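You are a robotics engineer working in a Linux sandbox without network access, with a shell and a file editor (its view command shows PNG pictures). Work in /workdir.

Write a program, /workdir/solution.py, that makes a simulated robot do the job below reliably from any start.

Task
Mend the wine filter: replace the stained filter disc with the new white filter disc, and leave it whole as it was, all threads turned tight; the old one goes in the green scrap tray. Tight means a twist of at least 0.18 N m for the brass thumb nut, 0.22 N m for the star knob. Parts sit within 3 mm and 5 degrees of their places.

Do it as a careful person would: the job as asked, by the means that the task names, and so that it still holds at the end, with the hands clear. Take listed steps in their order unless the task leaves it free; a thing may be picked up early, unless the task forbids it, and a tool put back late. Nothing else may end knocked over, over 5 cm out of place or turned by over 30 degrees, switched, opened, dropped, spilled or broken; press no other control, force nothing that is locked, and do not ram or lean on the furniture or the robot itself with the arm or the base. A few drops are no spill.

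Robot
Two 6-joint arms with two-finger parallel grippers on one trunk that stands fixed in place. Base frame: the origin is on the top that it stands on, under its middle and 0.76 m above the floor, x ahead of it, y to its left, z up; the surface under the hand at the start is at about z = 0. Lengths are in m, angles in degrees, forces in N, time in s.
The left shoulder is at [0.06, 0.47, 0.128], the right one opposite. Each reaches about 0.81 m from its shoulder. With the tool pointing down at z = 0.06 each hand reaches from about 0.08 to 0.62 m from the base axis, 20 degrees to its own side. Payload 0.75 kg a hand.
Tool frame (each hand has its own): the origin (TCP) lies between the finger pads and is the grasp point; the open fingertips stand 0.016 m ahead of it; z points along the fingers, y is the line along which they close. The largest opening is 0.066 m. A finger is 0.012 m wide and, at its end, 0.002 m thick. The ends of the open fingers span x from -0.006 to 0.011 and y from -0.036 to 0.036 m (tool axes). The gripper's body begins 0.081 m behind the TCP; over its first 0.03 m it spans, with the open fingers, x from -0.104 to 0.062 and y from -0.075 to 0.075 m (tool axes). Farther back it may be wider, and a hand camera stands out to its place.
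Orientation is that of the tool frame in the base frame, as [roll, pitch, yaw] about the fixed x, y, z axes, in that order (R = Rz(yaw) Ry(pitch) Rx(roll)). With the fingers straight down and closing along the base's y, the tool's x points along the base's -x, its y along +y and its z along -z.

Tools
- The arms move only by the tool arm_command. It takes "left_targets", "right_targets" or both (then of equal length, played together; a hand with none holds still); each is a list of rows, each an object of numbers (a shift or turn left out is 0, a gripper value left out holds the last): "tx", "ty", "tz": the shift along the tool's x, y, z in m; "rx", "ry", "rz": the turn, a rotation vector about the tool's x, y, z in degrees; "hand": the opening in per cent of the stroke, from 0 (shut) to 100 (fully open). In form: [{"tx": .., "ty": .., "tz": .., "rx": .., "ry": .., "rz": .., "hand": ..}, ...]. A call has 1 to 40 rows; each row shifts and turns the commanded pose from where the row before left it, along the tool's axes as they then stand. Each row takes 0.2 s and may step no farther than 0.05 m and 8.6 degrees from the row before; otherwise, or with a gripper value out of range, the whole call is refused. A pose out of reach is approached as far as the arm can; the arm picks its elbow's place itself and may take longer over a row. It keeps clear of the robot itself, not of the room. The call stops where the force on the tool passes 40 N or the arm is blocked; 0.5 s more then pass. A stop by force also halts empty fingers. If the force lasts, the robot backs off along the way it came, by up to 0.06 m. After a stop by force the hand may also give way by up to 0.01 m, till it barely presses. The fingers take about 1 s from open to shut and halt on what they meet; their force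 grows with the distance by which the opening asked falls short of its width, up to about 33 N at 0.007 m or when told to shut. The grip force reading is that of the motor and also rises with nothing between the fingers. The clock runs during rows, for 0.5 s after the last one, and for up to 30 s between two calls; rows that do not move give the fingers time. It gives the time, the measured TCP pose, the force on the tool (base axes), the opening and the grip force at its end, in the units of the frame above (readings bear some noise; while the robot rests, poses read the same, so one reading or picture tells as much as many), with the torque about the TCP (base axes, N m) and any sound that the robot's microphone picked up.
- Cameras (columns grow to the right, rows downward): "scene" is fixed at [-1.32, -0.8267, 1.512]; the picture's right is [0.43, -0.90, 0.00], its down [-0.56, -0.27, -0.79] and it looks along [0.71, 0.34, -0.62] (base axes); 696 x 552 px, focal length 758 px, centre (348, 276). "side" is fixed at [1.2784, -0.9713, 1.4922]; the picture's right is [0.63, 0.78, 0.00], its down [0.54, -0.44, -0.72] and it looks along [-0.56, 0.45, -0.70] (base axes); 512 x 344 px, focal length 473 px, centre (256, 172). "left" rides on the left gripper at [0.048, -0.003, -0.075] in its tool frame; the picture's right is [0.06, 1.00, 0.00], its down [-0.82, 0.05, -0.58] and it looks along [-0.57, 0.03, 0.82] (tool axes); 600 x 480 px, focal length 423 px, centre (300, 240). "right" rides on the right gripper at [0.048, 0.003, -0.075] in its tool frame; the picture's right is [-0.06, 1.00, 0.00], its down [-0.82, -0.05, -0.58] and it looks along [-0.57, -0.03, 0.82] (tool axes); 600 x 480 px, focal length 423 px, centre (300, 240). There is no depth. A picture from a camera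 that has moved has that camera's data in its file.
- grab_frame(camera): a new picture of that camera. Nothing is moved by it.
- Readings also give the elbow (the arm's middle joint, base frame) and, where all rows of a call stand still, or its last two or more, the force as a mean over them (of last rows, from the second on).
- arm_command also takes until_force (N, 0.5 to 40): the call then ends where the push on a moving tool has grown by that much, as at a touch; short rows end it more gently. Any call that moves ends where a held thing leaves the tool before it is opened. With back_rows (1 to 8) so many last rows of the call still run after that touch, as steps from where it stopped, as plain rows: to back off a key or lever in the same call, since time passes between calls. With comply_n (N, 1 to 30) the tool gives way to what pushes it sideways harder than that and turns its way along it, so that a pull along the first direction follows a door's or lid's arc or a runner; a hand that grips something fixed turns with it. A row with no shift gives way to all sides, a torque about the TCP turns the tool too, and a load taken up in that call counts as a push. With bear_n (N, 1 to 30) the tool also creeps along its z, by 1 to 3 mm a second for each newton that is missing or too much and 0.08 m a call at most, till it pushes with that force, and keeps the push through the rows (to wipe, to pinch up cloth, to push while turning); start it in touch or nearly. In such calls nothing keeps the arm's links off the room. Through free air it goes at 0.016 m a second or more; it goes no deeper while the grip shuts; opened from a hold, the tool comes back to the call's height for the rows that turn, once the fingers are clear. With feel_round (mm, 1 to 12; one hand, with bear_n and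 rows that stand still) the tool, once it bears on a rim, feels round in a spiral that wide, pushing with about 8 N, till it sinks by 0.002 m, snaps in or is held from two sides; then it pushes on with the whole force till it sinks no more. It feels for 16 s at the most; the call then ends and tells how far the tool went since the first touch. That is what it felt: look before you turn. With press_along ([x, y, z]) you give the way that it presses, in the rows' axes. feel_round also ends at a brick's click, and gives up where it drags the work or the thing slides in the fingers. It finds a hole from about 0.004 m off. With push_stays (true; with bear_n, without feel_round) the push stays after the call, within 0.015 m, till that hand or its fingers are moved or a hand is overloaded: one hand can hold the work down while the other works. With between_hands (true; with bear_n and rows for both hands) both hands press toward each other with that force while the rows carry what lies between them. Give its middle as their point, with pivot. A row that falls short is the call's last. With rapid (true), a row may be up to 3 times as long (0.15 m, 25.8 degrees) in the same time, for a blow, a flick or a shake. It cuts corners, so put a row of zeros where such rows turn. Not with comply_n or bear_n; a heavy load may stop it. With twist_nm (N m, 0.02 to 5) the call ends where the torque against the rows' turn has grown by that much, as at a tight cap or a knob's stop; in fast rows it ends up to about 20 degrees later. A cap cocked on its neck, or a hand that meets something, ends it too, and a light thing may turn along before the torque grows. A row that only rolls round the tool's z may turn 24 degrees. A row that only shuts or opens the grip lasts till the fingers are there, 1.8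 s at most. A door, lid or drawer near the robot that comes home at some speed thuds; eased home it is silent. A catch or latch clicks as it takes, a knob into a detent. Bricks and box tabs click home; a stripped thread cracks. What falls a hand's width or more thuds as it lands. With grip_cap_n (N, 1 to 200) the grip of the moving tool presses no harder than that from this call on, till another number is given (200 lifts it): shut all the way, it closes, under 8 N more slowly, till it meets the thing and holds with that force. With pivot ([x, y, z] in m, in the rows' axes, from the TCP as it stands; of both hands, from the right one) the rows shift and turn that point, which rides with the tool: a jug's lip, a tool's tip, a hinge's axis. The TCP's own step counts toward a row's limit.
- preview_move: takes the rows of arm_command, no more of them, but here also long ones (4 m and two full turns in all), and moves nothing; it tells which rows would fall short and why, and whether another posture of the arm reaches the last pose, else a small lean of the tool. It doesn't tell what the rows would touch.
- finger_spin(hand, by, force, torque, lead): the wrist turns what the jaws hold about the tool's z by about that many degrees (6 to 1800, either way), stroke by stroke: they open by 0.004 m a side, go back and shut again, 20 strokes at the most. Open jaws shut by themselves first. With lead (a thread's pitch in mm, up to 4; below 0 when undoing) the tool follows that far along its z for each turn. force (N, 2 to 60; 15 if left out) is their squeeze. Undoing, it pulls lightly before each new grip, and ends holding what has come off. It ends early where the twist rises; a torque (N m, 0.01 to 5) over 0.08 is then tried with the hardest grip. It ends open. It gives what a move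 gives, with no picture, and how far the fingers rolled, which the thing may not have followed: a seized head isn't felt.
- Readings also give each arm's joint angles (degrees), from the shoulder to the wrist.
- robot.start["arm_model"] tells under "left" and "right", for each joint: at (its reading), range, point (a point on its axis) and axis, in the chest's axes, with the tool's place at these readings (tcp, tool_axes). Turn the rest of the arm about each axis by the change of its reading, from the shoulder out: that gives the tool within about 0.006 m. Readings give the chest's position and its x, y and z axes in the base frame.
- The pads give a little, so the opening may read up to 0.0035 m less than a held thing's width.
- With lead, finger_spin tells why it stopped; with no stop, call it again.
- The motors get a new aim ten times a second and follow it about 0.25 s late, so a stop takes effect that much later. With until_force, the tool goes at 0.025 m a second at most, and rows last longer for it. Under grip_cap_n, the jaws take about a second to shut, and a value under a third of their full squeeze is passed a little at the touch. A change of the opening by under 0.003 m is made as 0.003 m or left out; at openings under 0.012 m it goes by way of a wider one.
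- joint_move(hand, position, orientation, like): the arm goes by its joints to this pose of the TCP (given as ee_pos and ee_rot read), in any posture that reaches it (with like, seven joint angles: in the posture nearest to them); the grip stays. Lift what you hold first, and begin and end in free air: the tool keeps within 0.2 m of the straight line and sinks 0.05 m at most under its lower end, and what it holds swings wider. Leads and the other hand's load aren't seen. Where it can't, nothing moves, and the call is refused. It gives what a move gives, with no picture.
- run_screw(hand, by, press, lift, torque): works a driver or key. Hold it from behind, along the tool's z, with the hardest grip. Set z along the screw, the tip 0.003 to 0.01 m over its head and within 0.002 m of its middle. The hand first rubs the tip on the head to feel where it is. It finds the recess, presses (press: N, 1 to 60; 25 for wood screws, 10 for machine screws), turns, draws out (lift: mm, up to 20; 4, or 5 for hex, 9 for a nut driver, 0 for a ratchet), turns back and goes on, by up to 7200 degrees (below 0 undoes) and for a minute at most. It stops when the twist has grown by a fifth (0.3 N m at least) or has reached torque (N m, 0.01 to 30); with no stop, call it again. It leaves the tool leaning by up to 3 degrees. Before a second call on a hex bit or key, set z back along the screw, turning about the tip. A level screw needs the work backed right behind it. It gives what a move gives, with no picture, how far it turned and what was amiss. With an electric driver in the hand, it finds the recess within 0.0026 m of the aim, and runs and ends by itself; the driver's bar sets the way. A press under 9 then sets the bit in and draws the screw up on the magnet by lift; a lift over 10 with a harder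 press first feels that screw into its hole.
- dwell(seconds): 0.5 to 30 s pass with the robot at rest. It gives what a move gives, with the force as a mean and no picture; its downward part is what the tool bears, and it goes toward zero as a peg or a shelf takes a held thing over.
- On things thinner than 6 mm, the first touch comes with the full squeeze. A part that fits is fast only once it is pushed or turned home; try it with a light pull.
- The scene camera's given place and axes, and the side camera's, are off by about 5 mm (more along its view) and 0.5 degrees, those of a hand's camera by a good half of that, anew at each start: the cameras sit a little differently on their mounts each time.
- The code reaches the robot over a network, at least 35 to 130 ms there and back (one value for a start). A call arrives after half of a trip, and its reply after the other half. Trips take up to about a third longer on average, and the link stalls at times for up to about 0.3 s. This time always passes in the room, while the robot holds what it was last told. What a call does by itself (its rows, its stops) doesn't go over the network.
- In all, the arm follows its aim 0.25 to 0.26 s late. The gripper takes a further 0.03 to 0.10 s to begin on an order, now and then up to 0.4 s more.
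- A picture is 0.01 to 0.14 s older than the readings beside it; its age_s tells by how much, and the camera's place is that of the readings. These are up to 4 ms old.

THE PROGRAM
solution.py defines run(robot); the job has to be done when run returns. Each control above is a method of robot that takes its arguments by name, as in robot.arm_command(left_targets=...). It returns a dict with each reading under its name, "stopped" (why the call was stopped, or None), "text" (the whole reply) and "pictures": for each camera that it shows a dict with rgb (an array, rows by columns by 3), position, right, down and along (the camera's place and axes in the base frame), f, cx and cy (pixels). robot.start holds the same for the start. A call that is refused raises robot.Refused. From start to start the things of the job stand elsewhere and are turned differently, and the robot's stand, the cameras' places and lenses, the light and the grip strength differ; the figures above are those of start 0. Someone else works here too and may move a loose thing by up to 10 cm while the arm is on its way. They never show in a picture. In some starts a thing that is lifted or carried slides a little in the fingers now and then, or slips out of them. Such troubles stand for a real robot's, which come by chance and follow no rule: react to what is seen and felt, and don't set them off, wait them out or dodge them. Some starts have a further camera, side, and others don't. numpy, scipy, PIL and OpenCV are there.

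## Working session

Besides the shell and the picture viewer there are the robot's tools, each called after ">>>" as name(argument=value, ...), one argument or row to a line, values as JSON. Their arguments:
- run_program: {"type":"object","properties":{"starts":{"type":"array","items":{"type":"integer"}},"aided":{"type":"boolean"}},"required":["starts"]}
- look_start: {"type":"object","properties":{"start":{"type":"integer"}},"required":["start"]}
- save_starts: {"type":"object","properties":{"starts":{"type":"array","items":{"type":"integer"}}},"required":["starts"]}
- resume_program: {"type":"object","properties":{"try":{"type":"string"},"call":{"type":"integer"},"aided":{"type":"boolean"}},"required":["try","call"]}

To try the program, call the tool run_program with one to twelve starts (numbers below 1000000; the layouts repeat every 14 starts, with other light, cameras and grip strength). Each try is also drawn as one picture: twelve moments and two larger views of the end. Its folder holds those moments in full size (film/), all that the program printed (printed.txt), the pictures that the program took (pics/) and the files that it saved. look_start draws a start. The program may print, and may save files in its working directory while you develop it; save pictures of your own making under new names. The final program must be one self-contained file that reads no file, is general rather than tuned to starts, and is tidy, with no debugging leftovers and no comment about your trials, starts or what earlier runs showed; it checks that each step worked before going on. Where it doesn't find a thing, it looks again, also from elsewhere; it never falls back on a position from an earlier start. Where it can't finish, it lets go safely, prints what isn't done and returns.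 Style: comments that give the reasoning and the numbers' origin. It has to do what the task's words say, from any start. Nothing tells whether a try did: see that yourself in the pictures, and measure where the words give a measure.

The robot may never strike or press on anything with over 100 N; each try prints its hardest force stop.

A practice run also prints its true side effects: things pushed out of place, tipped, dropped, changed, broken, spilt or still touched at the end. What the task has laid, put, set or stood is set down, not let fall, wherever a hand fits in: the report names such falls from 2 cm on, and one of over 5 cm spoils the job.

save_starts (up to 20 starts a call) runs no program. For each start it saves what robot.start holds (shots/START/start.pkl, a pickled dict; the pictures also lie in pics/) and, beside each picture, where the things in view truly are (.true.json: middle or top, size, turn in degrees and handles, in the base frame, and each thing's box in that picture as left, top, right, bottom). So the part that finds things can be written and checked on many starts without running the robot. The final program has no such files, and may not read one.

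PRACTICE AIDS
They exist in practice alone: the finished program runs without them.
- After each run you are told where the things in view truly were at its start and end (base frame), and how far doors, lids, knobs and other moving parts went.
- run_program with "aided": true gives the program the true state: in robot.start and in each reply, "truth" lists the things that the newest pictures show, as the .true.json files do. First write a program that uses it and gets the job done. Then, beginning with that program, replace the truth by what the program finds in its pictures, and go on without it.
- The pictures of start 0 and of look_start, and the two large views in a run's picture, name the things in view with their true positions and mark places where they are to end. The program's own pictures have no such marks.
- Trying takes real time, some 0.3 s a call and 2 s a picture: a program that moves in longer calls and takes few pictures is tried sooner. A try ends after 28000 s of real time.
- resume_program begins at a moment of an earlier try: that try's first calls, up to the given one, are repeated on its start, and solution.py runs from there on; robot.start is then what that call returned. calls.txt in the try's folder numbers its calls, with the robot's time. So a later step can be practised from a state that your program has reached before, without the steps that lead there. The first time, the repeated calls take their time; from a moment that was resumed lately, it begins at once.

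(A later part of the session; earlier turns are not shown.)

```bash
cd /workdir; wc -l src/*.py; cat src/b_arm.py
```

```text
  242 src/a_vision.py
  323 src/b_arm.py
  340 src/c_job.py
  905 total


class Failed(Exception):
    """A step can't be done."""


class Slipped(Failed):
    """The held part has left the fingers."""


def finger_edges(opening):
    """Three straight edges of each finger's outline in the tool frame, each with the side that the finger is on."""
    along = np.linspace(0, 1, 20)[:, None]
    for side in (-1, 1):
        y = side * opening / 2
        yield np.array([0.0070, y, 0.016]) + along * [-0.007, 0, 0], side
        yield np.array([-0.0014, y, 0.016]) + (0.003 + 0.037 * along) * [-0.355, side * 0.10, -1], side
        yield np.array([0.0084, y + side * 0.0021, 0.016]) + (0.003 + 0.02 * along) * [0.20, side * 0.435, -1], -side


def orthogonal(matrix):
    u, _, v = np.linalg.svd(matrix)
    return u @ v


class Arm:
    WRIST, REACH = 0.2, 0.6

    def __init__(self, robot, side):
        self.robot, self.side = robot, side
        start = robot.start
        model, chest, picture = start["arm_model"][side], np.array(start["chest position"]), start["pictures"][side]
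        self.live = [j for j, axis in enumerate(model["axis"]) if any(axis)]
        self.joint_axes = unit(np.array(model["axis"])[self.live])
        self.joint_points = np.array(model["point"])[self.live] + chest
        self.q_model = np.array(model["at"])[self.live] * RAD
        self.limits = np.array(model["range"])[self.live] * RAD
        self.model_axes, self.model_tcp = orthogonal(np.array(model["tool_axes"]).T), np.array(model["tcp"]) + chest
        self.shoulder = self.joint_points[1]
        self.inward = -np.sign(self.shoulder[1])
        self.errors = np.zeros(14)
        self.leads = np.array([[0.3, -0.3, 0.0, 0.2, 0.3, 0.3], [-0.3, -1.8, -1.1, -0.2, -0.3, -0.3]]) * RAD
        self.load = None
        self.read(start)
        self.q_told = self.q
        tcp, axes, _ = self.fk(self.q)
        self.camera_axes = orthogonal(axes.T @ np.array([picture["right"], picture["down"], picture["along"]]).T)
        self.camera_place = axes.T @ (picture["position"] - tcp)
        self.grey = table_colour(picture["rgb"])
        self.mark_fingers(picture)

    def fk(self, q):
        """TCP, tool axes and Jacobian of the arm model at joint angles q."""
        axes, shift, ways, points = np.eye(3), np.zeros(3), [], []
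        for way, point, angle in zip(self.joint_axes, self.joint_points, q - self.q_model):
            ways.append(axes @ way)
            points.append(axes @ point + shift)
            step = turn(way * angle)
            axes, shift = axes @ step, shift + axes @ (point - step @ point)
        tcp = axes @ self.model_tcp + shift
        return tcp, axes @ self.model_axes, np.r_[np.cross(ways, tcp - np.array(points)).T, np.array(ways).T]

    def ik(self, tcp, axes, q):
        for _ in range(40):
            now, now_axes, jacobian = self.fk(q)
            miss = np.r_[tcp - now, turn_of(axes @ now_axes.T)]
            if np.abs(miss).max() < 2e-5:
                return q
            step = np.linalg.solve(jacobian.T @ jacobian + 1e-6 * np.eye(6), jacobian.T @ miss)
            q = q + step * min(1, 0.3 / np.abs(step).max())
        return None

    def read(self, reply):
        q = np.array(reply[self.side + "_joint angles"])[self.live] * RAD
        axes = Rotation.from_euler("xyz", reply[self.side + "_ee_rot"], degrees=True).as_matrix()
        fine = self.ik(np.array(reply[self.side + "_ee_pos"]), axes, q)
        self.q = q if fine is None else fine
        self.opening = reply[self.side + "_grip_width"]
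        self.twist = reply[self.side + "_ft_torque"][2]

    def pose(self, q=None, errors=None):
        """Where the TCP and the tool axes truly are."""
        q, errors = self.q if q is None else q, self.errors if errors is None else errors
        tcp, axes, _ = self.fk(q + errors[:6])
        return tcp + errors[6:9], axes

    @property
    def tcp(self):
        return self.pose()[0]

    @property
    def axes(self):
        return self.pose()[1]

    def joints_for(self, tcp, axes, near):
        q = self.ik(tcp - self.errors[6:9], axes, near + self.errors[:6])
        if q is None or np.any(np.abs(q - self.errors[:6] - self.limits.mean(axis=1)) > np.ptp(self.limits, axis=1) / 2 - 2 * RAD):
            raise Failed("a pose is out of the %s arm's reach" % self.side)
        return q - self.errors[:6]

    def bearing(self, place):
        return np.arctan2(*(place - self.shoulder)[1::-1])

    def down(self, place, spin=0.0, lean=0.0):
        """Tool axes at place, fingers down; spin 0 has the camera looking away from the shoulder."""
        return turn(UP * self.bearing(place)) @ turn([0, -lean, 0]) @ turn(UP * spin) @ np.diag([-1.0, 1.0, -1.0])

    def spin(self, place, axes):
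        closing = turn(-UP * self.bearing(place)) @ axes[:, 1]
        return np.arctan2(-closing[0], closing[1])

    def in_reach(self, tcp, axes):
        """tcp, drawn toward the shoulder as far as the arm's length asks."""
        wrist = tcp - self.errors[6:9] - self.WRIST * axes[:, 2] - self.shoulder
        beyond = np.hypot(*wrist[:2]) - np.sqrt(self.REACH ** 2 - wrist[2] ** 2)
        return tcp - unit(wrist * LEVEL) * max(beyond, 0)

    # The camera and the calibration

    def mount(self, errors):
        return self.camera_place + errors[9:12], turn([errors[12], errors[13], 0]) @ self.camera_axes

    def camera(self, q=None, errors=None):
        tcp, axes = self.pose(q, errors)
        place, own_axes = self.mount(self.errors if errors is None else errors)
        return tcp + axes @ place, axes @ own_axes

    def mark_fingers(self, picture):
        """Find where the camera sits on the hand from the outline of the open fingers."""
        view = View(picture, np.full(3, 120.0), None, None)
        view.channel["light"] = np.minimum(view.channel["colour"].max(axis=2), 1)
        for width in (30, 20, 10, 4, 2):
            view.place, view.axes = self.mount(self.errors)
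            marks = []
            for points, sign in finger_edges(self.opening):
                pixels = view.project(points)
                tangent = unit(pixels[-1] - pixels[0])
                normals = np.tile([-tangent[1], tangent[0]], (len(points), 1))
                offset, step, _ = view.edges(pixels, normals, "light", sign, width)
                use = step > 0.1
                marks.append((points[use], (pixels + offset[:, None] * normals)[use], normals[use]))
            self.own_view, self.finger_marks = view, [np.concatenate(column) for column in zip(*marks)]
            self.errors[9:12] = least_squares(lambda x: self.finger_misses(np.r_[np.zeros(9), x, 0, 0]), self.errors[9:12],
                                              loss="cauchy", f_scale=max(0.5, width / 5), x_scale=1e-3).x
        say("marks", self.side, (np.abs(self.finger_misses(self.errors)) < 1.5).sum(), mm(self.errors[9:12]))  #D

    def own_pixels(self, points, errors):
        self.own_view.place, self.own_view.axes = self.mount(errors)
        return self.own_view.project(points)

    def finger_misses(self, errors):
        points, pixels, normals = self.finger_marks
        return ((self.own_pixels(points, errors) - pixels) * normals).sum(1)

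    def look(self):
        picture = self.robot.grab_frame(camera=self.side)["pictures"][self.side]
        saw(self)  #D
        return self.view_of(picture)

    def view_of(self, picture):
        fingers = np.zeros(picture["rgb"].shape[:2], np.uint8)
        outline = np.array([[-0.0014, 0, 0.016], [0.0084, 0, 0.016], [0.0084, 0.0021, 0.016], [0.0204, 0.0282, -0.044],
                            [0.0204, 0.03, -0.058], [-0.027, 0.03, -0.058], [-0.027, 0.0072, -0.056]])
        for side in (-1, 1):
            pixels = self.own_pixels((outline + [0, self.opening / 2, 0]) * [1, side, 1], self.errors)
            cv2.fillPoly(fingers, [np.round(pixels).astype(np.int32)], 1)
        place, axes = self.camera()
        return View(picture, self.grey, axes, place, cv2.dilate(fingers, np.ones((9, 9))) > 0)

    def calibrate(self, sightings):
        """Fit the errors to sightings (joint angles, top and axis in the camera's axes) of one level disc."""
        spread = np.r_[np.array([3, 2, 2, 5, 3, 5]) * RAD, [0.01] * 3, [0.004] * 3, [0.3 * RAD] * 2]

        def misses(x):
            errors, top, out = x[:14], x[14:], []
            for q, seen, axis in sightings:
                place, axes = self.camera(q, errors)
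                off = seen - (top - place) @ axes
                out += [(off - 0.6 * (off @ unit(seen)) * unit(seen)) / 0.0004, (axes @ axis)[:2] / (0.25 * RAD),
                        (self.pose(q, errors)[0] - self.fk(q)[0]) / (0.008 * len(sightings) ** 0.5)]
            return np.concatenate(out + [errors / spread, self.finger_misses(errors) / 3])

        place, axes = self.camera(sightings[-1][0])
        scale = np.r_[spread, [0.01] * 3]
        rough = least_squares(misses, np.r_[self.errors, place + axes @ sightings[-1][1]], x_scale=scale, max_nfev=8)
        fit = least_squares(misses, rough.x, loss="soft_l1", x_scale=scale, max_nfev=6)
        self.errors = fit.x[:14]
        return fit.x[14:], 0.0004 * np.abs(fit.fun[:8 * len(sightings)].reshape(-1, 8)[:, :3]).max()

    # Moving

    def send(self, told, hand=None, still=1, **options):
        """Command these joint angles row by row. False if the robot stopped the call."""
        tcp, axes, _ = self.fk(self.q_told)
        rows = []
        for q in told:
            next_tcp, next_axes, _ = self.fk(q)
            step = np.r_[axes.T @ (next_tcp - tcp), turn_of(axes.T @ next_axes) / RAD]
            rows.append(dict(zip(("tx", "ty", "tz", "rx", "ry", "rz"), map(float, step))))
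            tcp, axes, self.q_told = next_tcp, next_axes, q
        rows += [{} for _ in range(still)]
        if hand is not None:
            rows[0]["hand"] = hand
        for k in range(0, len(rows), 40):
            reply = self.robot.arm_command(**{self.side + "_targets": rows[k:k + 40]}, **options)
            self.read(reply)
            if reply["stopped"] or "out of reach" in reply["text"]:
                self.q_told = self.q
                break
        if self.load and ("left the tool" in reply["text"] or self.opening < self.load.width - 0.008):
            part, self.load = self.load, None
            raise Slipped("the %s slipped from the fingers" % part.name)
        return not reply["stopped"]

    def wake(self):
        """A move by joints to where the arm is: from here on the commanded angles are known."""
        self.q_told = self.q + self.leads.mean(axis=0)
        tcp, axes, _ = self.fk(self.q_told)
        like = np.zeros(7)
        like[self.live] = self.q / RAD
        self.read(self.robot.joint_move(hand=self.side, position=tcp.tolist(), like=like.tolist(),
                                        orientation=Rotation.from_matrix(axes).as_euler("xyz", degrees=True).tolist()))

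    def follow(self, path, gain=0.6):
        """Run through wanted joint angles, each told with the lead that friction and weight need."""
        last, lead, way, told = self.q, self.q_told - self.q, np.zeros(6, int), []
        for q in path:
            moves = np.abs(q - last) > 0.02 * RAD
            way = np.where(moves, np.sign(q - last), way).astype(int)
            lead = np.where(moves, np.where(way > 0, *self.leads), lead)
            last = np.where(moves, q, last)
            told.append(last + lead)
        if not self.send(told):
            return False
        short = np.clip(last - self.q, -RAD, RAD) * gain
        self.leads += [short * (way > 0), short * (way < 0)]
        overlap = np.maximum(self.leads[1] - self.leads[0] + 0.15 * RAD, 0)
        self.leads += [overlap * (way < 0), -overlap * (way > 0)]
        return True

    def move(self, places, axes, step=0.03):
        """Straight moves through free air to one place or by way of several, kept within the arm's reach."""
        places = np.atleast_2d(places)
        change = self.spin(places[-1], axes) - self.spin(*self.pose())
        if abs(change) > 45 * RAD:
            self.roll(np.clip(self.q[5] + change, -165 * RAD, 165 * RAD) - self.q[5])
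        start, first = self.pose()
        legs = np.diff(np.r_[[start], places], axis=0)
        turning = np.argmax(apart(legs, 0))
        path = [self.q]
        for leg, place in enumerate(places):
            swing = (self.bearing(places[-1]) - self.bearing(start)) * (leg == turning)
            rest = turn_of(first.T @ turn(-UP * swing) @ axes) * (leg == turning)
            count = int(max(np.linalg.norm(legs[leg]) / step, (abs(swing) + np.linalg.norm(rest)) / (6 * RAD))) + 1
            for k in range(1, count + 1):
                way = turn(UP * swing * k / count) @ first @ turn(rest * k / count)
                path.append(self.joints_for(self.in_reach(place - legs[leg] * (1 - k / count), way), way, path[-1]))
            first = way
            path.append(path[-1])
        if not self.follow(path[1:-1]):
            self.relax()
            raise Failed("the %s hand met something" % self.side)
        say(self.side[0], "move", mm(places[-1]), "miss", mm(self.tcp - places[-1]), (turn_of(self.axes @ axes.T) / RAD).round(1))  #D

    def nudge(self, tcp, axes):
        """One small step. The wrist joints stay put for slight errors of angle, and the big joints make up for it."""
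        now, now_axes = self.pose()
        jacobian = self.fk(self.q + self.errors[:6])[2]
        step = np.linalg.solve(jacobian, np.r_[tcp - now, turn_of(axes @ now_axes.T)])
        step[3:] *= np.abs(step[3:]) > np.array([0.4, 0.2, 1.0]) * RAD
        step[:3] += np.linalg.solve(jacobian[:3, :3], tcp - now - jacobian[:3] @ step)
        count = int(np.abs(step).max() / (4 * RAD)) + 1
        done = self.follow([self.q + step * (k + 1) / count for k in range(count)])
        say("    nudge", mm(tcp), mm(self.tcp - tcp), (turn_of(self.axes @ axes.T) / RAD).round(1))  #D
        return done

    def slide(self, tcp, axes, step=0.004, give=0.011, play=0.0):
        """Straight up or down to tcp in short steps, each aimed anew. False where something is in the way."""
        way, short, free = np.sign(tcp[2] - self.tcp[2]), 0, None
        while way * (tcp[2] - self.tcp[2]) > 0.001:
            now = self.tcp
            if short == 0:
                free = self.leads.copy()
            asked = min(step, way * (tcp[2] - now[2]))
            done = self.nudge(at_height(tcp + np.clip(now - tcp, -play, play), now[2] + way * asked), axes)
            gained = way * (self.tcp[2] - now[2])
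            short = 0 if gained > 0.6 * asked else short + asked - gained
            if short > give or not done:
                self.leads = free
                say("  blocked at", mm(self.tcp))  #D
                return False
        return True

    def settle(self, tcp, axes):
        for _ in range(8):
            if np.all(np.abs((self.tcp - tcp) @ self.axes) < [0.0006, 0.0009, 0.0015]):
                return
            self.nudge(tcp, axes)
        say("  UNSETTLED", mm(self.tcp - tcp))  #D

    def press(self, depth):
        self.follow([self.joints_for(self.tcp - UP * depth, self.axes, self.q)], gain=0)

    def relax(self):
        """Stop pushing: the middle of the leads just carries the arm's weight."""
        self.send([self.q + self.leads.mean(axis=0)])

    def roll(self, angle, rate=20, **options):
        count = int(abs(angle) / (rate * RAD)) + 1
        done = self.send([self.q_told + np.r_[np.zeros(5), angle * (k + 1) / count] for k in range(count)], **options)
        say("  roll", round(angle / RAD), "q6 %.1f lead %.2f" % (self.q[5] / RAD, (self.q_told - self.q)[5] / RAD), mm(self.tcp), "T", self.twist, self.opening)  #D
        return done

    def shut_on(self, part):
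        self.send([], hand=0)
        say("  grip", self.opening, mm(self.tcp))  #D
        self.load = part if abs(self.opening - part.width) < 0.004 else None
        return self.load is part

    def let_go(self):
        self.relax()
        self.load = None
        self.send([], hand=100)
```

```bash
cd /workdir; cat src/c_job.py
```

```text
TIPS = 0.016
ROD_TOP = 0.134
TRAVEL = 0.2
HIGH = 0.3
MAST = np.zeros(3)
STROKE = 165 * RAD


class Hand:
    """An arm at work, with what it knows of the table in its own calibrated frame."""

    def __init__(self, robot, side):
        self.arm = Arm(robot, side)
        self.foot = None
        self.places = {}
        self.lean = 0.0
        self.offset = np.zeros(3)

    def down(self, place, spin=0.0):
        return self.arm.down(place, spin, self.lean)

    def travel(self, tcp, axes, height=TRAVEL):
        """To tcp, by way of a height that clears the filter."""
        arm = self.arm
        if apart(tcp, arm.tcp) < 0.03:
            return arm.move(tcp, axes)
        if arm.tcp[2] < height - 0.01:
            arm.move(at_height(arm.tcp, height), arm.axes)
        arm.move([at_height(tcp, height), tcp] if tcp[2] < height - 0.01 else tcp, axes)

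    def rest(self):
        place = at_height(self.arm.shoulder + 0.22 * toward(self.arm.inward * 10 * RAD), HIGH)
        self.travel(place, self.arm.down(place), HIGH)

    def lookouts(self, guess=None):
        """Views from a fan of high poses, the best for guess first; each with the middle of what it shows."""
        arm = self.arm
        fan = [at_height(arm.shoulder + radius * toward(arm.inward * bearing * RAD), HIGH)
               for radius in (0.25, 0.42) for bearing in (55, 80, 30, 5)]
        fan = [(place, place + 0.12 * toward(arm.bearing(place))) for place in fan if apart(place, MAST) > 0.14]
        for place, middle in fan if guess is None else sorted(fan, key=lambda pair: apart(pair[1], guess)):
            self.travel(place, arm.down(place), HIGH)
            yield arm.look(), middle

    def look_round(self, part, z, guess=None, give=0.003, lean=0.002):
        for view, middle in self.lookouts(guess):
            fit = find(view, part, at_height(middle, z), 0.25, give, lean)
            if fit:
                yield fit.top

    def calibrate(self, part, top, views):
        arm = self.arm
        sightings = []
        for spin, back, z in views:
            heading = arm.bearing(top) - arm.inward * spin * RAD
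            place = at_height(top - back * toward(heading), z)
            if apart(place, MAST) < 0.15:
                continue
            axes = turn(UP * (heading - arm.bearing(place))) @ arm.down(place)
            if abs(arm.spin(place, axes)) > 155 * RAD:
                axes = arm.down(place, np.sign(arm.spin(place, axes)) * 155 * RAD)
            self.travel(place, axes)
            view = arm.look()
            fit = find(view, part, top, 0.06, 0.015, 0.2)
            if fit:
                sightings.append((arm.q, (fit.top - view.place) @ view.axes, fit.axis @ view.axes))
                top, worst = arm.calibrate(sightings)
                say("cal", mm(top), mm(worst), (arm.errors[:6] / RAD).round(1))  #D
        return top if len(sightings) >= 4 and worst < 0.003 else None

    def seat(self, part):
        return self.foot + UP * part.seat

    def on_rod(self, place):
        return apart(place, self.foot) < 0.012

    def hover(self, part, top, spin=0.0):
        place = top + UP * 0.06
        self.travel(place, self.down(top, spin))
        fit = find(self.arm.look(), part, top, 0.035)
        return fit and fit.top

    def locate(self, part, spin=0.0):
        top = self.hover(part, self.places[part], spin)
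        if top is None:
            for seen in self.look_round(part, self.foot[2] + part.height, self.places[part]):
                top = self.hover(part, seen, spin)
                if top is not None:
                    break
            else:
                raise Failed("the %s can't be found" % part.name)
        self.places[part] = top
        return top

    def grip_place(self, part, top):
        """The TCP's place for the deepest grip; on a thread the fingertips stay 4.5 mm clear of what lies below."""
        depth = part.depth
        if part.pitch and self.on_rod(top):
            depth = min(depth, top[2] - self.seat(part)[2] + part.height - 0.0045)
        return top + UP * (TIPS - depth)

    def seize(self, part, top, axes):
        """From just above the part: a last look, down round it and shut."""
        arm = self.arm
        fit = find(arm.look(), part, top, 0.012)
        if not fit:
            return False
        top = self.places[part] = fit.top
        tcp = self.grip_place(part, top)
        if not arm.slide(tcp, axes) and arm.tcp[2] > tcp[2] + 0.003:
            return False
        arm.settle(tcp, axes)
        say("  ready", mm((arm.tcp - tcp) @ axes))  #D
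        self.offset = (top - arm.tcp) @ arm.axes
        return arm.shut_on(part)

    def pick(self, part, spin=0.0):
        say("PICK", part.name)  #D
        arm = self.arm
        for _ in range(4):
            top = self.locate(part, spin)
            axes = self.down(top, spin)
            arm.move(top + UP * 0.035, axes)
            if arm.slide(self.grip_place(part, top) + UP * 0.014, axes, step=0.007) and self.seize(part, top, axes):
                return
            arm.let_go()
            arm.move(at_height(arm.tcp, top[2] + 0.06), axes)
        raise Failed("the %s can't be gripped" % part.name)

    def in_hand(self, part):
        """Measure where the held part's top lies in the tool frame; gives its axis."""
        arm = self.arm
        fit = find(arm.look(), part, arm.tcp + arm.axes @ self.offset, 0.008, 0.004, 0.1)
        if fit:
            say("held", part.name, mm((fit.top - arm.tcp) @ arm.axes), "slid", mm((fit.top - arm.tcp) @ arm.axes - self.offset), ((fit.axis @ arm.axes)[:2] / RAD).round(1), "share %.2f" % fit.share, arm.opening)  #D
            self.offset = (fit.top - arm.tcp) @ arm.axes
        return fit.axis if fit else UP

    def held_top(self):
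        return self.arm.tcp + self.arm.axes @ self.offset

    def same_spin(self, place):
        """Tool axes at place with the wrist rolled as it is, short of its limits."""
        return self.down(place, np.clip(self.arm.spin(*self.arm.pose()), -155 * RAD, 155 * RAD))

    def over_rod(self, part):
        """The TCP's height at which the held part clears the rod, even after a slide."""
        return self.foot[2] + ROD_TOP + part.height + TIPS - part.depth + 0.016

    def lift(self, part):
        """Up off the rod or the peg. Gives the height at which the part can go sideways."""
        arm = self.arm
        start, axes = arm.tcp, arm.axes
        if not self.on_rod(start):
            arm.slide(start + UP * 0.012, axes, step=0.007, play=0.001)
        elif not arm.slide(at_height(start, min(self.over_rod(part) - 0.02, self.foot[2] + 0.16)), axes, 0.008, play=0.001):
            raise Failed("the %s sticks on the rod" % part.name)

    def put_down(self, part, spot):
        say("PUT", part.name, mm(spot))  #D
        arm = self.arm
        axes = self.same_spin(spot)
        height, low = self.over_rod(part), spot[2] + part.height + TIPS - part.depth + 0.04
        arm.move([at_height(arm.tcp, height), at_height(spot, height), at_height(spot, low)], axes)
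        self.in_hand(part)
        tcp = spot + UP * part.height - axes @ self.offset
        arm.move(tcp + UP * 0.014, axes)
        arm.slide(tcp - UP * 0.01, axes, 0.005, give=0.007)
        say("down at", mm(arm.tcp - tcp))  #D
        self.places[part] = at_height(self.held_top(), spot[2] + part.height)
        arm.let_go()
        arm.move(self.places[part] + UP * 0.06, axes)

    def regrip(self, part, top, q6):
        arm = self.arm
        for _ in range(3):
            arm.let_go()
            arm.roll(q6 - arm.q[5])
            axes = self.down(top, arm.spin(*arm.pose()))
            arm.nudge(self.grip_place(part, top) + UP * 0.011, axes)
            if self.seize(part, top, axes):
                self.foot[:2] = self.places[part][:2]
                return self.places[part]
        raise Failed("the %s can't be gripped again" % part.name)

    def comes_up(self):
        arm = self.arm
        return arm.slide(arm.tcp + UP * 0.008, self.down(arm.tcp, arm.spin(*arm.pose())), give=0.0075, play=0.001)

    def unscrew(self, part):
        arm, top = self.arm, self.places[part]
        for stroke in range(int(part.thread / part.pitch) + 6):
            arm.press(0.004)
            angle = STROKE - arm.q[5]
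            arm.roll(angle, 18)
            if self.comes_up():
                say("OFF after", stroke + 1)  #D
                return
            top = self.regrip(part, top + UP * part.pitch * angle / (2 * np.pi), -STROKE)
        raise Failed("the %s doesn't come off" % part.name)

    def thread_on(self, part):
        """Bring the held part over the rod and down it."""
        say("FIT", part.name)  #D
        arm = self.arm
        height, axes = self.over_rod(part), self.same_spin(self.foot)
        entry = min(height, self.foot[2] + 0.195)
        arm.move([at_height(arm.tcp, height), at_height(self.foot, height), at_height(self.foot, entry)], axes)
        self.in_hand(part)
        rest = self.seat(part) + UP * part.thread
        tcp = rest - axes @ self.offset
        arm.slide(at_height(tcp, arm.tcp[2] - 0.016), axes)
        arm.slide(tcp - UP * 0.008, axes, 0.005, give=0.008, play=0.001)
        self.in_hand(part)
        say("fitted", part.name, mm(self.held_top() - rest))  #D
        if self.held_top()[2] > rest[2] + 0.004:
            raise Failed("the %s doesn't go on" % part.name)
        self.places[part] = rest

    def screw_on(self, part):
        arm, top = self.arm, self.places[part]
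        friction = []
        for stroke in range(int(part.thread / part.pitch) + 6):
            arm.press(0.006)
            start = arm.q[5]
            if top[2] - self.seat(part)[2] > part.pitch + 0.0012:
                if arm.roll(-STROKE - start, 15, still=3, twist_nm=0.25):
                    friction.append(arm.twist)
            else:
                while arm.q[5] > -STROKE + 5 * RAD:
                    twist = arm.twist - np.median(friction)
                    arm.roll(-(4 if twist > 0.05 else 15) * RAD, still=3)
                    if twist > 0.05: arm.look()  #D
                    if arm.twist - np.median(friction) > 1.5 * part.tight:
                        say("TIGHT", arm.twist, friction)  #D
                        return
            if stroke == 0 and self.comes_up():
                raise Failed("the %s's thread doesn't take" % part.name)
            top = self.regrip(part, top + UP * part.pitch * (arm.q[5] - start) / (2 * np.pi), STROKE)
        raise Failed("the %s doesn't get tight" % part.name)


def parking(hand, part, taken):
    """The free place nearest to the filter; taken holds the places and radii of what stands about."""
    room = max(part.radius + 0.01, 0.05)
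    best = None
    for radius in np.arange(0.115 + room, 0.4, 0.01):
        for angle in np.arange(0, 360, 5):
            spot = hand.foot + radius * toward(angle * RAD)
            if (0.24 < apart(spot, hand.arm.shoulder) < 0.535 and apart(spot, MAST) > 0.19 and spot[0] > 0
                    and all(apart(spot, place) > room + size for place, size in taken)):
                gap = min(apart(spot, place) - size for place, size in taken)
                if best is None or gap > best[0]:
                    best = gap, spot
        if best:
            return best[1]
    raise Failed("there is no room for the %s" % part.name)


def mend(robot):
    worker, helper = Hand(robot, "left"), Hand(robot, "right")
    for hand in (worker, helper):
        hand.arm.wake()
    helper.rest()
    for top in worker.look_round(NEW, 0.042, give=0.015, lean=0.2):
        top = worker.calibrate(NEW, top, [(50, 0.08, 0.25), (-40, 0.09, 0.2), (10, 0.06, 0.13), (70, 0.1, 0.21),
                                          (-120, 0.08, 0.21), (130, 0.15, 0.22), (135, 0.2, 0.21)])
        if top is not None:
            break
    else:
        raise Failed("the new disc can't be found")
    worker.places[NEW] = top
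    table = top[2] - 0.042
    for top in worker.look_round(KNOB, table + KNOB.seat, np.array([0.2, 0, 0])):
        top = worker.hover(KNOB, top)
        if top is not None:
            break
    else:
        raise Failed("the filter can't be found")
    worker.foot = at_height(top, table)
    taken = [(worker.places[NEW], 0.106)]
    spots = {}
    for part in (DOME, KNOB, NUT):
        spots[part] = parking(worker, part, taken)
        taken.append((spots[part], 0.095 if part is DOME else 0.04))

    for part in (KNOB, DOME, NUT):
        worker.places[part] = worker.seat(part)
        worker.pick(part, -155 * RAD if part.pitch else 0)
        worker.foot[:2] = worker.places[part][:2]
        if part.pitch:
            worker.unscrew(part)
        worker.lift(part)
        worker.put_down(part, spots[part])
    worker.rest()

    for top in helper.look_round(OLD, OLD.seat, worker.foot, give=0.015, lean=0.2):
        top = helper.calibrate(OLD, top, [(0, 0.12, 0.25), (40, 0.1, 0.22), (-50, 0.08, 0.21), (0, 0.06, 0.19),
                                          (80, 0.05, 0.2), (-90, 0.04, 0.2)])
        if top is not None:
            break
    else:
        raise Failed("the stained disc can't be found")
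    helper.places[OLD], helper.foot, helper.lean = top, top - UP * OLD.seat, 12 * RAD
    for view, _ in helper.lookouts():
        tray = find_tray(view, helper.foot[2])
        if tray is not None:
            break
    else:
        raise Failed("the tray can't be found")
    helper.pick(OLD)
    helper.lift(OLD)
    helper.put_down(OLD, tray)
    helper.arm.look()  #D
    helper.rest()

    for part in (NEW, NUT, DOME, KNOB):
        spin = 155 * RAD if part.pitch else 0
        worker.pick(part, spin)
        worker.lift(part)
        worker.thread_on(part)
        if part.pitch:
            worker.screw_on(part)
        worker.arm.let_go()
        worker.arm.move(worker.seat(part) + UP * 0.06, worker.arm.axes)
        top = worker.hover(part, worker.seat(part))
        say("SEATED", part.name, top is not None and mm(top - worker.seat(part)))  #D
    worker.rest()


def run(robot):
    robot = Proxy(robot)  #D
    try:
        mend(robot)
    except Failed as why:
        print("Not finished:", why)
    finally:  #D
        robot.finish()  #D
```

```bash
cd /workdir; cat src/a_vision.py; cat hook.py; cat build.py; cat dg.sh
```

```text
from collections import namedtuple

import cv2
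import numpy as np
from scipy.optimize import least_squares
from scipy.spatial.transform import Rotation
from hook import Proxy, say, saw, mm  #D

UP = np.array([0.0, 0.0, 1.0])
LEVEL = np.array([1.0, 1.0, 0.0])
RAD = np.pi / 180


def turn(vector):
    """Rotation matrix of a rotation vector (radians)."""
    return cv2.Rodrigues(np.asarray(vector, float))[0]


def turn_of(matrix):
    """Rotation vector (radians) of a rotation matrix."""
    return Rotation.from_matrix(matrix).as_rotvec()


def unit(vector):
    return vector / np.linalg.norm(vector, axis=-1, keepdims=True)


def toward(angle):
    return np.array([np.cos(angle), np.sin(angle), 0.0])


def apart(a, b):
    """Level distance between places."""
    return np.linalg.norm((a - b)[..., :2], axis=-1)


def at_height(place, z):
    return np.r_[place[:2], z]


def sample(image, pixels):
    """Bilinear values of an image at an (n, m, 2) array of pixel places."""
    return cv2.remap(image, pixels.astype(np.float32), None, cv2.INTER_LINEAR, borderMode=cv2.BORDER_REPLICATE)


def table_colour(rgb):
    """The grey of the table top: the bluer half of what isn't dark."""
    pixels = rgb[::4, ::4].reshape(-1, 3).astype(float) + 1
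    pixels = pixels[pixels.mean(axis=1) > 80]
    cool = pixels[:, 2] / pixels[:, 0]
    return np.median(pixels[cool > np.median(cool)], axis=0)


class View:
    """A picture with the place and axes (right, down, along) of its camera."""

    def __init__(self, picture, grey, axes, place, hidden=None):
        self.f, self.centre = picture["f"], np.array([picture["cx"] - 0.5, picture["cy"] - 0.5])
        self.axes, self.place = axes, place
        self.raw = picture["rgb"]  #D
        rgb = cv2.GaussianBlur(picture["rgb"].astype(np.float32), (0, 0), 0.7) / grey.astype(np.float32)
        red, green, blue = cv2.split(np.log(cv2.GaussianBlur(rgb, (0, 0), 0.8) + 0.08))
        self.channel = {
            "colour": rgb,
            "light": rgb.mean(axis=2),
            "cream": (rgb[..., 0] + rgb[..., 1]) / 2 - 0.75 * rgb[..., 2],
            "red": red - green,
            "yellow": green - blue,
            "green": green - np.maximum(red, blue),
        }
        self.free = np.ones(rgb.shape[:2], np.float32)
        if hidden is not None:
            self.free[hidden] = 0
        self.free[:3] = self.free[-3:] = self.free[:, :3] = self.free[:, -3:] = 0

    def project(self, points):
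        local = (points - self.place) @ self.axes
        return self.centre + self.f * local[..., :2] / np.maximum(local[..., 2:], 1e-3)

    def on_level(self, pixels, z):
        """Where the rays of these pixels meet the level z."""
        rays = np.c_[(pixels - self.centre) / self.f, np.ones(len(pixels))] @ self.axes.T
        return self.place + rays * ((z - self.place[2]) / np.minimum(rays[:, 2:], -1e-3))

    def from_above(self, middle, reach, cell):
        """Pixel places of a level square grid about middle: rows along x, columns along y."""
        steps = np.arange(-round(reach / cell), round(reach / cell) + 1) * cell
        grid = np.stack(np.meshgrid(steps, steps, [0.0], indexing="ij"), axis=-1)[:, :, 0]
        return self.project(middle + grid), steps

    def edges(self, pixels, normals, channel, sign, width):
        """The strongest edge within width pixels along each normal: its offset, its step, and whether it's in sight."""
        along = np.arange(-width - 1.5, width + 1.6, 0.5)
        places = pixels[:, None] + along[None, :, None] * normals[:, None]
        profile = sample(self.channel[channel], places)
        step = profile[:, 4:] - profile[:, :-4]
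        if sign:
            step = sign * step
        else:
            step = np.sqrt((np.atleast_3d(step) ** 2).mean(axis=2))
        along = along[2:-2]
        free = sample(self.free, places)[:, 2:-2] > 0.99
        best = np.argmax((step * free * (1 - 0.4 * (along / width) ** 2))[:, 1:-1], axis=1) + 1
        rows = np.arange(len(best))
        before, peak, after = (step[rows, best + k] for k in (-1, 0, 1))
        offset = along[best] + 0.25 * np.clip((before - after) / np.minimum(before - 2 * peak + after, -1e-6), -2, 2)
        return offset, peak * free[rows, best], free[:, len(along) // 2]


class Ring:
    """An edge round a part's axis. half: +1 only the side toward the camera, -1 only the far side."""

    def __init__(self, radius, height, channel, sign, half=0, step=0.04, coarse=True, lobes=0.0):
        self.radius, self.height, self.channel, self.sign = radius, height, channel, sign
        self.half, self.step, self.coarse = half, step, coarse
        angle = np.linspace(0, 2 * np.pi, int(np.clip(radius * 3000, 36, 96)), endpoint=False)
        radii = radius + lobes * np.cos(6 * angle)
        self.points = np.c_[radii * np.cos(angle), radii * np.sin(angle), np.full(len(angle), height)]
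        self.outward = unit(np.cross(np.roll(self.points, -1, 0) - np.roll(self.points, 1, 0), UP))


def disc_rings(channel):
    return [Ring(0.0472, -0.0166, channel, -1, -1), Ring(0.0475, -0.0157, channel, -1, 1),
            Ring(0.0151, 0, channel, 1, -1), Ring(0.015, -0.0133, channel, 1, 1),
            Ring(0.05, -0.0157, "colour", 0, -1, coarse=False), Ring(0.015, 0, "colour", 0, 1, coarse=False)]


class Part:
    def __init__(self, name, radius, height, width, depth, seat, rings, phases=(0,), pitch=0.0, thread=0.0, tight=0.0):
        self.name, self.radius, self.height, self.seat = name, radius, height, seat
        self.width, self.depth = width, depth
        self.rings, self.phases, self.pitch, self.thread, self.tight = rings, phases, pitch, thread, tight


NEW = Part("new disc", 0.05, 0.028, 0.0286, 0.0123, 0.090, disc_rings("cream"))
OLD = Part("stained disc", 0.05, 0.028, 0.0286, 0.0123, 0.090, disc_rings("red"))
NUT = Part("thumb nut", 0.016, 0.015, 0.0286, 0.0132, 0.105,
           [Ring(0.0154, 0, "yellow", -1, -1, step=0.1), Ring(0.0153, 0, "colour", 0, 1),
            Ring(0.0154, -0.0148, "yellow", -1, 1, step=0.1, coarse=False)],
           pitch=0.00175, thread=0.0105, tight=0.18)
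DOME = Part("dome", 0.063, 0.096, 0.0351, 0.0117, 0.126,
            [Ring(0.018, 0, "colour", 0, step=0.02), Ring(0.0067, 0, "colour", 0, step=0.02),
             Ring(0.018, -0.0125, "colour", 0, 1, step=0.02, coarse=False)])
KNOB = Part("star knob", 0.022, 0.027, 0.039, 0.023, 0.153,
            [Ring(0.0202, -0.0038, "light", 1, -1, step=0.08, lobes=0.0018),
             Ring(0.0199, -0.0135, "light", 1, 1, step=0.05, lobes=0.0019)],
            phases=(0, 15, 30, 45), pitch=0.00125, thread=0.0075, tight=0.22)

Fit = namedtuple("Fit", "top axis share")


def search(view, rings, middle, reach, blur=1.5):
    """The likeliest places of an upright part's top on the level of middle."""
    cell, total = 0.001 if reach < 0.04 else 0.002, 0
    for ring in (ring for ring in rings if ring.coarse):
        pad = int(ring.radius / cell) + 3
        pixels, steps = view.from_above(middle + UP * ring.height, (round(reach / cell) + pad) * cell, cell)
        plane = np.atleast_3d(cv2.GaussianBlur(sample(view.channel[ring.channel], pixels), (0, 0), blur))
        free = cv2.erode(sample(view.free, pixels), np.ones((5, 5)))
        slope = np.array(np.gradient(plane, axis=(0, 1))) * blur * 2.5
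        size = np.sqrt((slope ** 2).sum(axis=0).mean(axis=2))
        slope *= (free / np.maximum(size, 2 * ring.step))[..., None]
        out = toward_all(np.linspace(0, 2 * np.pi, 240, endpoint=False))
        if ring.half:
            out = out[ring.half * out @ (view.place - middle)[:2] > 0]
        if ring.sign:
            fields, weights = slope, ring.sign * out
        else:
            fields = [slope[0] ** 2 - slope[1] ** 2, 2 * slope[0] * slope[1]]
            weights = np.c_[out[:, 0] ** 2 - out[:, 1] ** 2, 2 * out[:, 0] * out[:, 1]]
        for field, weight in zip(fields, weights.T):
            kernel = np.zeros((2 * pad + 1, 2 * pad + 1), np.float32)
            np.add.at(kernel, tuple(np.round(pad + out * ring.radius / cell).astype(int).T), weight / len(out))
            total = total + cv2.matchTemplate(field.mean(axis=2).astype(np.float32), kernel, cv2.TM_CCORR)
    peaks = np.argwhere((total == cv2.dilate(total, np.ones((11, 11)))) & (total > max(0.5 * total.max(), 0.1)))
    peaks = sorted(peaks, key=lambda peak: -total[tuple(peak)])[:4]
    return [middle + np.r_[steps[peak + pad], 0] for peak in peaks]


def toward_all(angles):
    return np.c_[np.cos(angles), np.sin(angles)]


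def refine(view, rings, top, axes, give, lean, widths=(8, 5, 3, 2, 2)):
    """Fit the rings to the edges near them. The part may lie give (m) off in height and lean (rad) off its axis."""
    first_top, first_axes = top, axes
    prior = 1 / np.array([0.02, 0.02, give, lean, lean, 0.3]) ** 2
    for width in widths:
        found, facing, visible = [], 0, 0
        for ring in (ring for ring in rings if ring.coarse or width <= 3):
            points, outward = top + ring.points @ axes.T, ring.outward @ axes.T
            pixels = view.project(points)
            tangent = view.project(points + 1e-4 * np.cross(axes[:, 2], outward)) - pixels
            normals = unit(np.c_[tangent[:, 1], -tangent[:, 0]])
            normals *= np.sign(((view.project(points + 1e-4 * outward) - pixels) * normals).sum(1))[:, None]
            offset, step, free = view.edges(pixels, normals, ring.channel, ring.sign, width)
            faces = ring.half * ((view.place - points) * outward).sum(1) >= 0
            use = faces & free & (step > ring.step)
            facing, visible = facing + faces.sum(), visible + (faces & free).sum()
            found.append((ring.points[use], (pixels + offset[:, None] * normals)[use], normals[use]))
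        points, pixels, normals = (np.concatenate(column) for column in zip(*found))
        if len(points) < 12:
            return Fit(top, axes[:, 2], 0.0)

        def misses(x):
            return ((view.project(top + x[:3] + points @ (turn(x[3:]) @ axes).T) - pixels) * normals).sum(1)

        for _ in range(4):
            miss = misses(np.zeros(6))
            slope = np.array([(misses(1e-5 * e) - miss) / 1e-5 for e in np.eye(6)]).T
            weight = 0.25 / (1 + (miss / max(0.5, width / 4)) ** 2)
            drift = np.r_[0, 0, top[2] - first_top[2], np.cross(first_axes[:, 2], axes[:, 2])[:2], 0]
            x = -np.linalg.solve(slope.T @ (slope * weight[:, None]) + np.diag(prior),
                                 slope.T @ (weight * miss) + prior * drift)
            top, axes = top + x[:3], turn(x[3:]) @ axes
    return Fit(top, axes[:, 2], (np.abs(misses(np.zeros(6))) < 1.0).sum() / max(visible, facing / 2))


def find(view, part, guess, reach, give=0.003, lean=0.002):
    """The part's fit within reach of guess, or None."""
    best = Fit(guess, UP, 0.0)
    for rise in (0, -1.7 * give, 1.7 * give):
        for top in search(view, part.rings, guess + UP * rise, reach):
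            for phase in part.phases:
                fit = refine(view, part.rings, top, turn(UP * phase * RAD), give, lean,
                             (14, 10, 6, 3, 2, 2) if lean > 0.01 else (8, 5, 3, 2, 2))
                best = max(best, fit, key=lambda fit: fit.share)
        if best.share > 0.7:
            break
    say("  find", part.name, mm(best.top), "d", mm(best.top - guess), "share %.2f" % best.share, (best.axis[:2] / RAD).round(1))  #D
    return best if best.share > 0.5 else None


def find_tray(view, z):
    """The middle of the green tray on a table at height z, or None unless it is seen whole."""
    green = cv2.morphologyEx(((view.channel["green"] > 0.12) * view.free).astype(np.uint8), cv2.MORPH_CLOSE, np.ones((5, 5)))
    for outline in sorted(cv2.findContours(green, cv2.RETR_EXTERNAL, cv2.CHAIN_APPROX_NONE)[0], key=len)[::-1][:3]:
        middle, sides, _ = cv2.minAreaRect(view.on_level(outline[:, 0], z + 0.014)[:, :2].astype(np.float32))
        say("  tray", mm(np.array(middle)), mm(np.array(sides)))  #D
        if 0.14 < min(sides) and max(sides) < 0.21:
            return np.r_[middle, z + 0.004]
    return None
import pickle, numpy as np
np.set_printoptions(suppress=True, precision=4, linewidth=250)
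P=None
def mm(v): return (np.asarray(v)*1000).round(1)
def say(*a):
    if P is None:
        if VERBOSE: print(*a)
        return
    with open('dbg.txt','a') as f: print('%d %.0f'%(len(P.log)-1,P.t),*a,file=f)
VERBOSE=False
def saw(arm):
    import sys
    f=sys._getframe(2); tag=f.f_code.co_name+' '+getattr(f.f_locals.get('part'),'name','')
    P.views.append((tag,arm.side,len(P.log)-1,arm.q.copy(),arm.errors.copy(),arm.opening))
    say('#',tag,changed(P.log[-1][2].get('truth')))
class Proxy:
    def __init__(s, robot):
        global P; P=s; _last.clear()
        s._r = robot; s.views = []; s.start = robot.start; s.Refused = robot.Refused; s.log = [('start', {}, robot.start)]; s.t=0
    def __getattr__(s, name):
        def call(**kw):
            r = getattr(s._r, name)(**kw); q=dict(r); s.t=r.get('t',s.t)
            q['pictures']={k:{a:b for a,b in p.items() if a!='rgb'} for k,p in r.get('pictures',{}).items()}
            s.log.append((name, kw, q))
            e=[l for l in r['text'].split('\n') if not l.startswith(('t:','left_','right_','chest','head','left joints','right joints'))]
            if name!='grab_frame' and e: say('EVENT',str(e)[:260])
            return r
        return call
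    def finish(s):
        if any(r[2].get('truth') for r in s.log[:1]):
            r=s._r.grab_frame(camera='scene'); say('# end',changed(r.get('truth')))
        pickle.dump(s.log, open('log.pkl', 'wb')); pickle.dump(s.views, open('views.pkl', 'wb'))
_last={}
def changed(truth):
    out=[]
    for t in truth or []:
        if 'centre' not in t: continue
        n=t['name'].replace('filter ','').replace('brass thumb ','').replace('star ','').replace('wine ','').replace(' disc','')
        v=(tuple(round(x*1000) for x in t['centre']),t.get('tilt'),t.get('yaw'))
        if v not in _last.setdefault(n,[]):
            _last[n]=(_last[n]+[v])[-(2 if n=='white' else 1):]; out.append('%s %s t%s y%s'%(n,*v))
    return '; '.join(out)
import sys,glob
final='final' in sys.argv
text=''.join(open(f).read() for f in sorted(glob.glob('/workdir/src/*.py')))
open('/workdir/dbgsol.py','w').write(text)
if final: text=''.join(l for l in text.splitlines(True) if not l.rstrip().endswith('#D'))
else: text="import sys; sys.path.insert(0,'/workdir')\n"+text
compile(text,'solution.py','exec'); open('/workdir/solution.py','w').write(text); print(len(text.splitlines()),'lines')
#!/bin/bash
# dg.sh RUN_startN [from-pattern] [to-pattern]
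f=$(ls -d /workdir/runs/$1* | head -1)/dbg.txt; [ -d /workdir/runs/$1 ] && f=/workdir/runs/$1/dbg.txt
awk -v a="${2:-.}" -v b="${3:-ZZZZ}" '$0~a{p=1} p{print} p&&$0~b{exit}' $f | tr -s ' ' | sed 's/\[ /[/g; s/ \]/]/g; s/\[\]$//'
```

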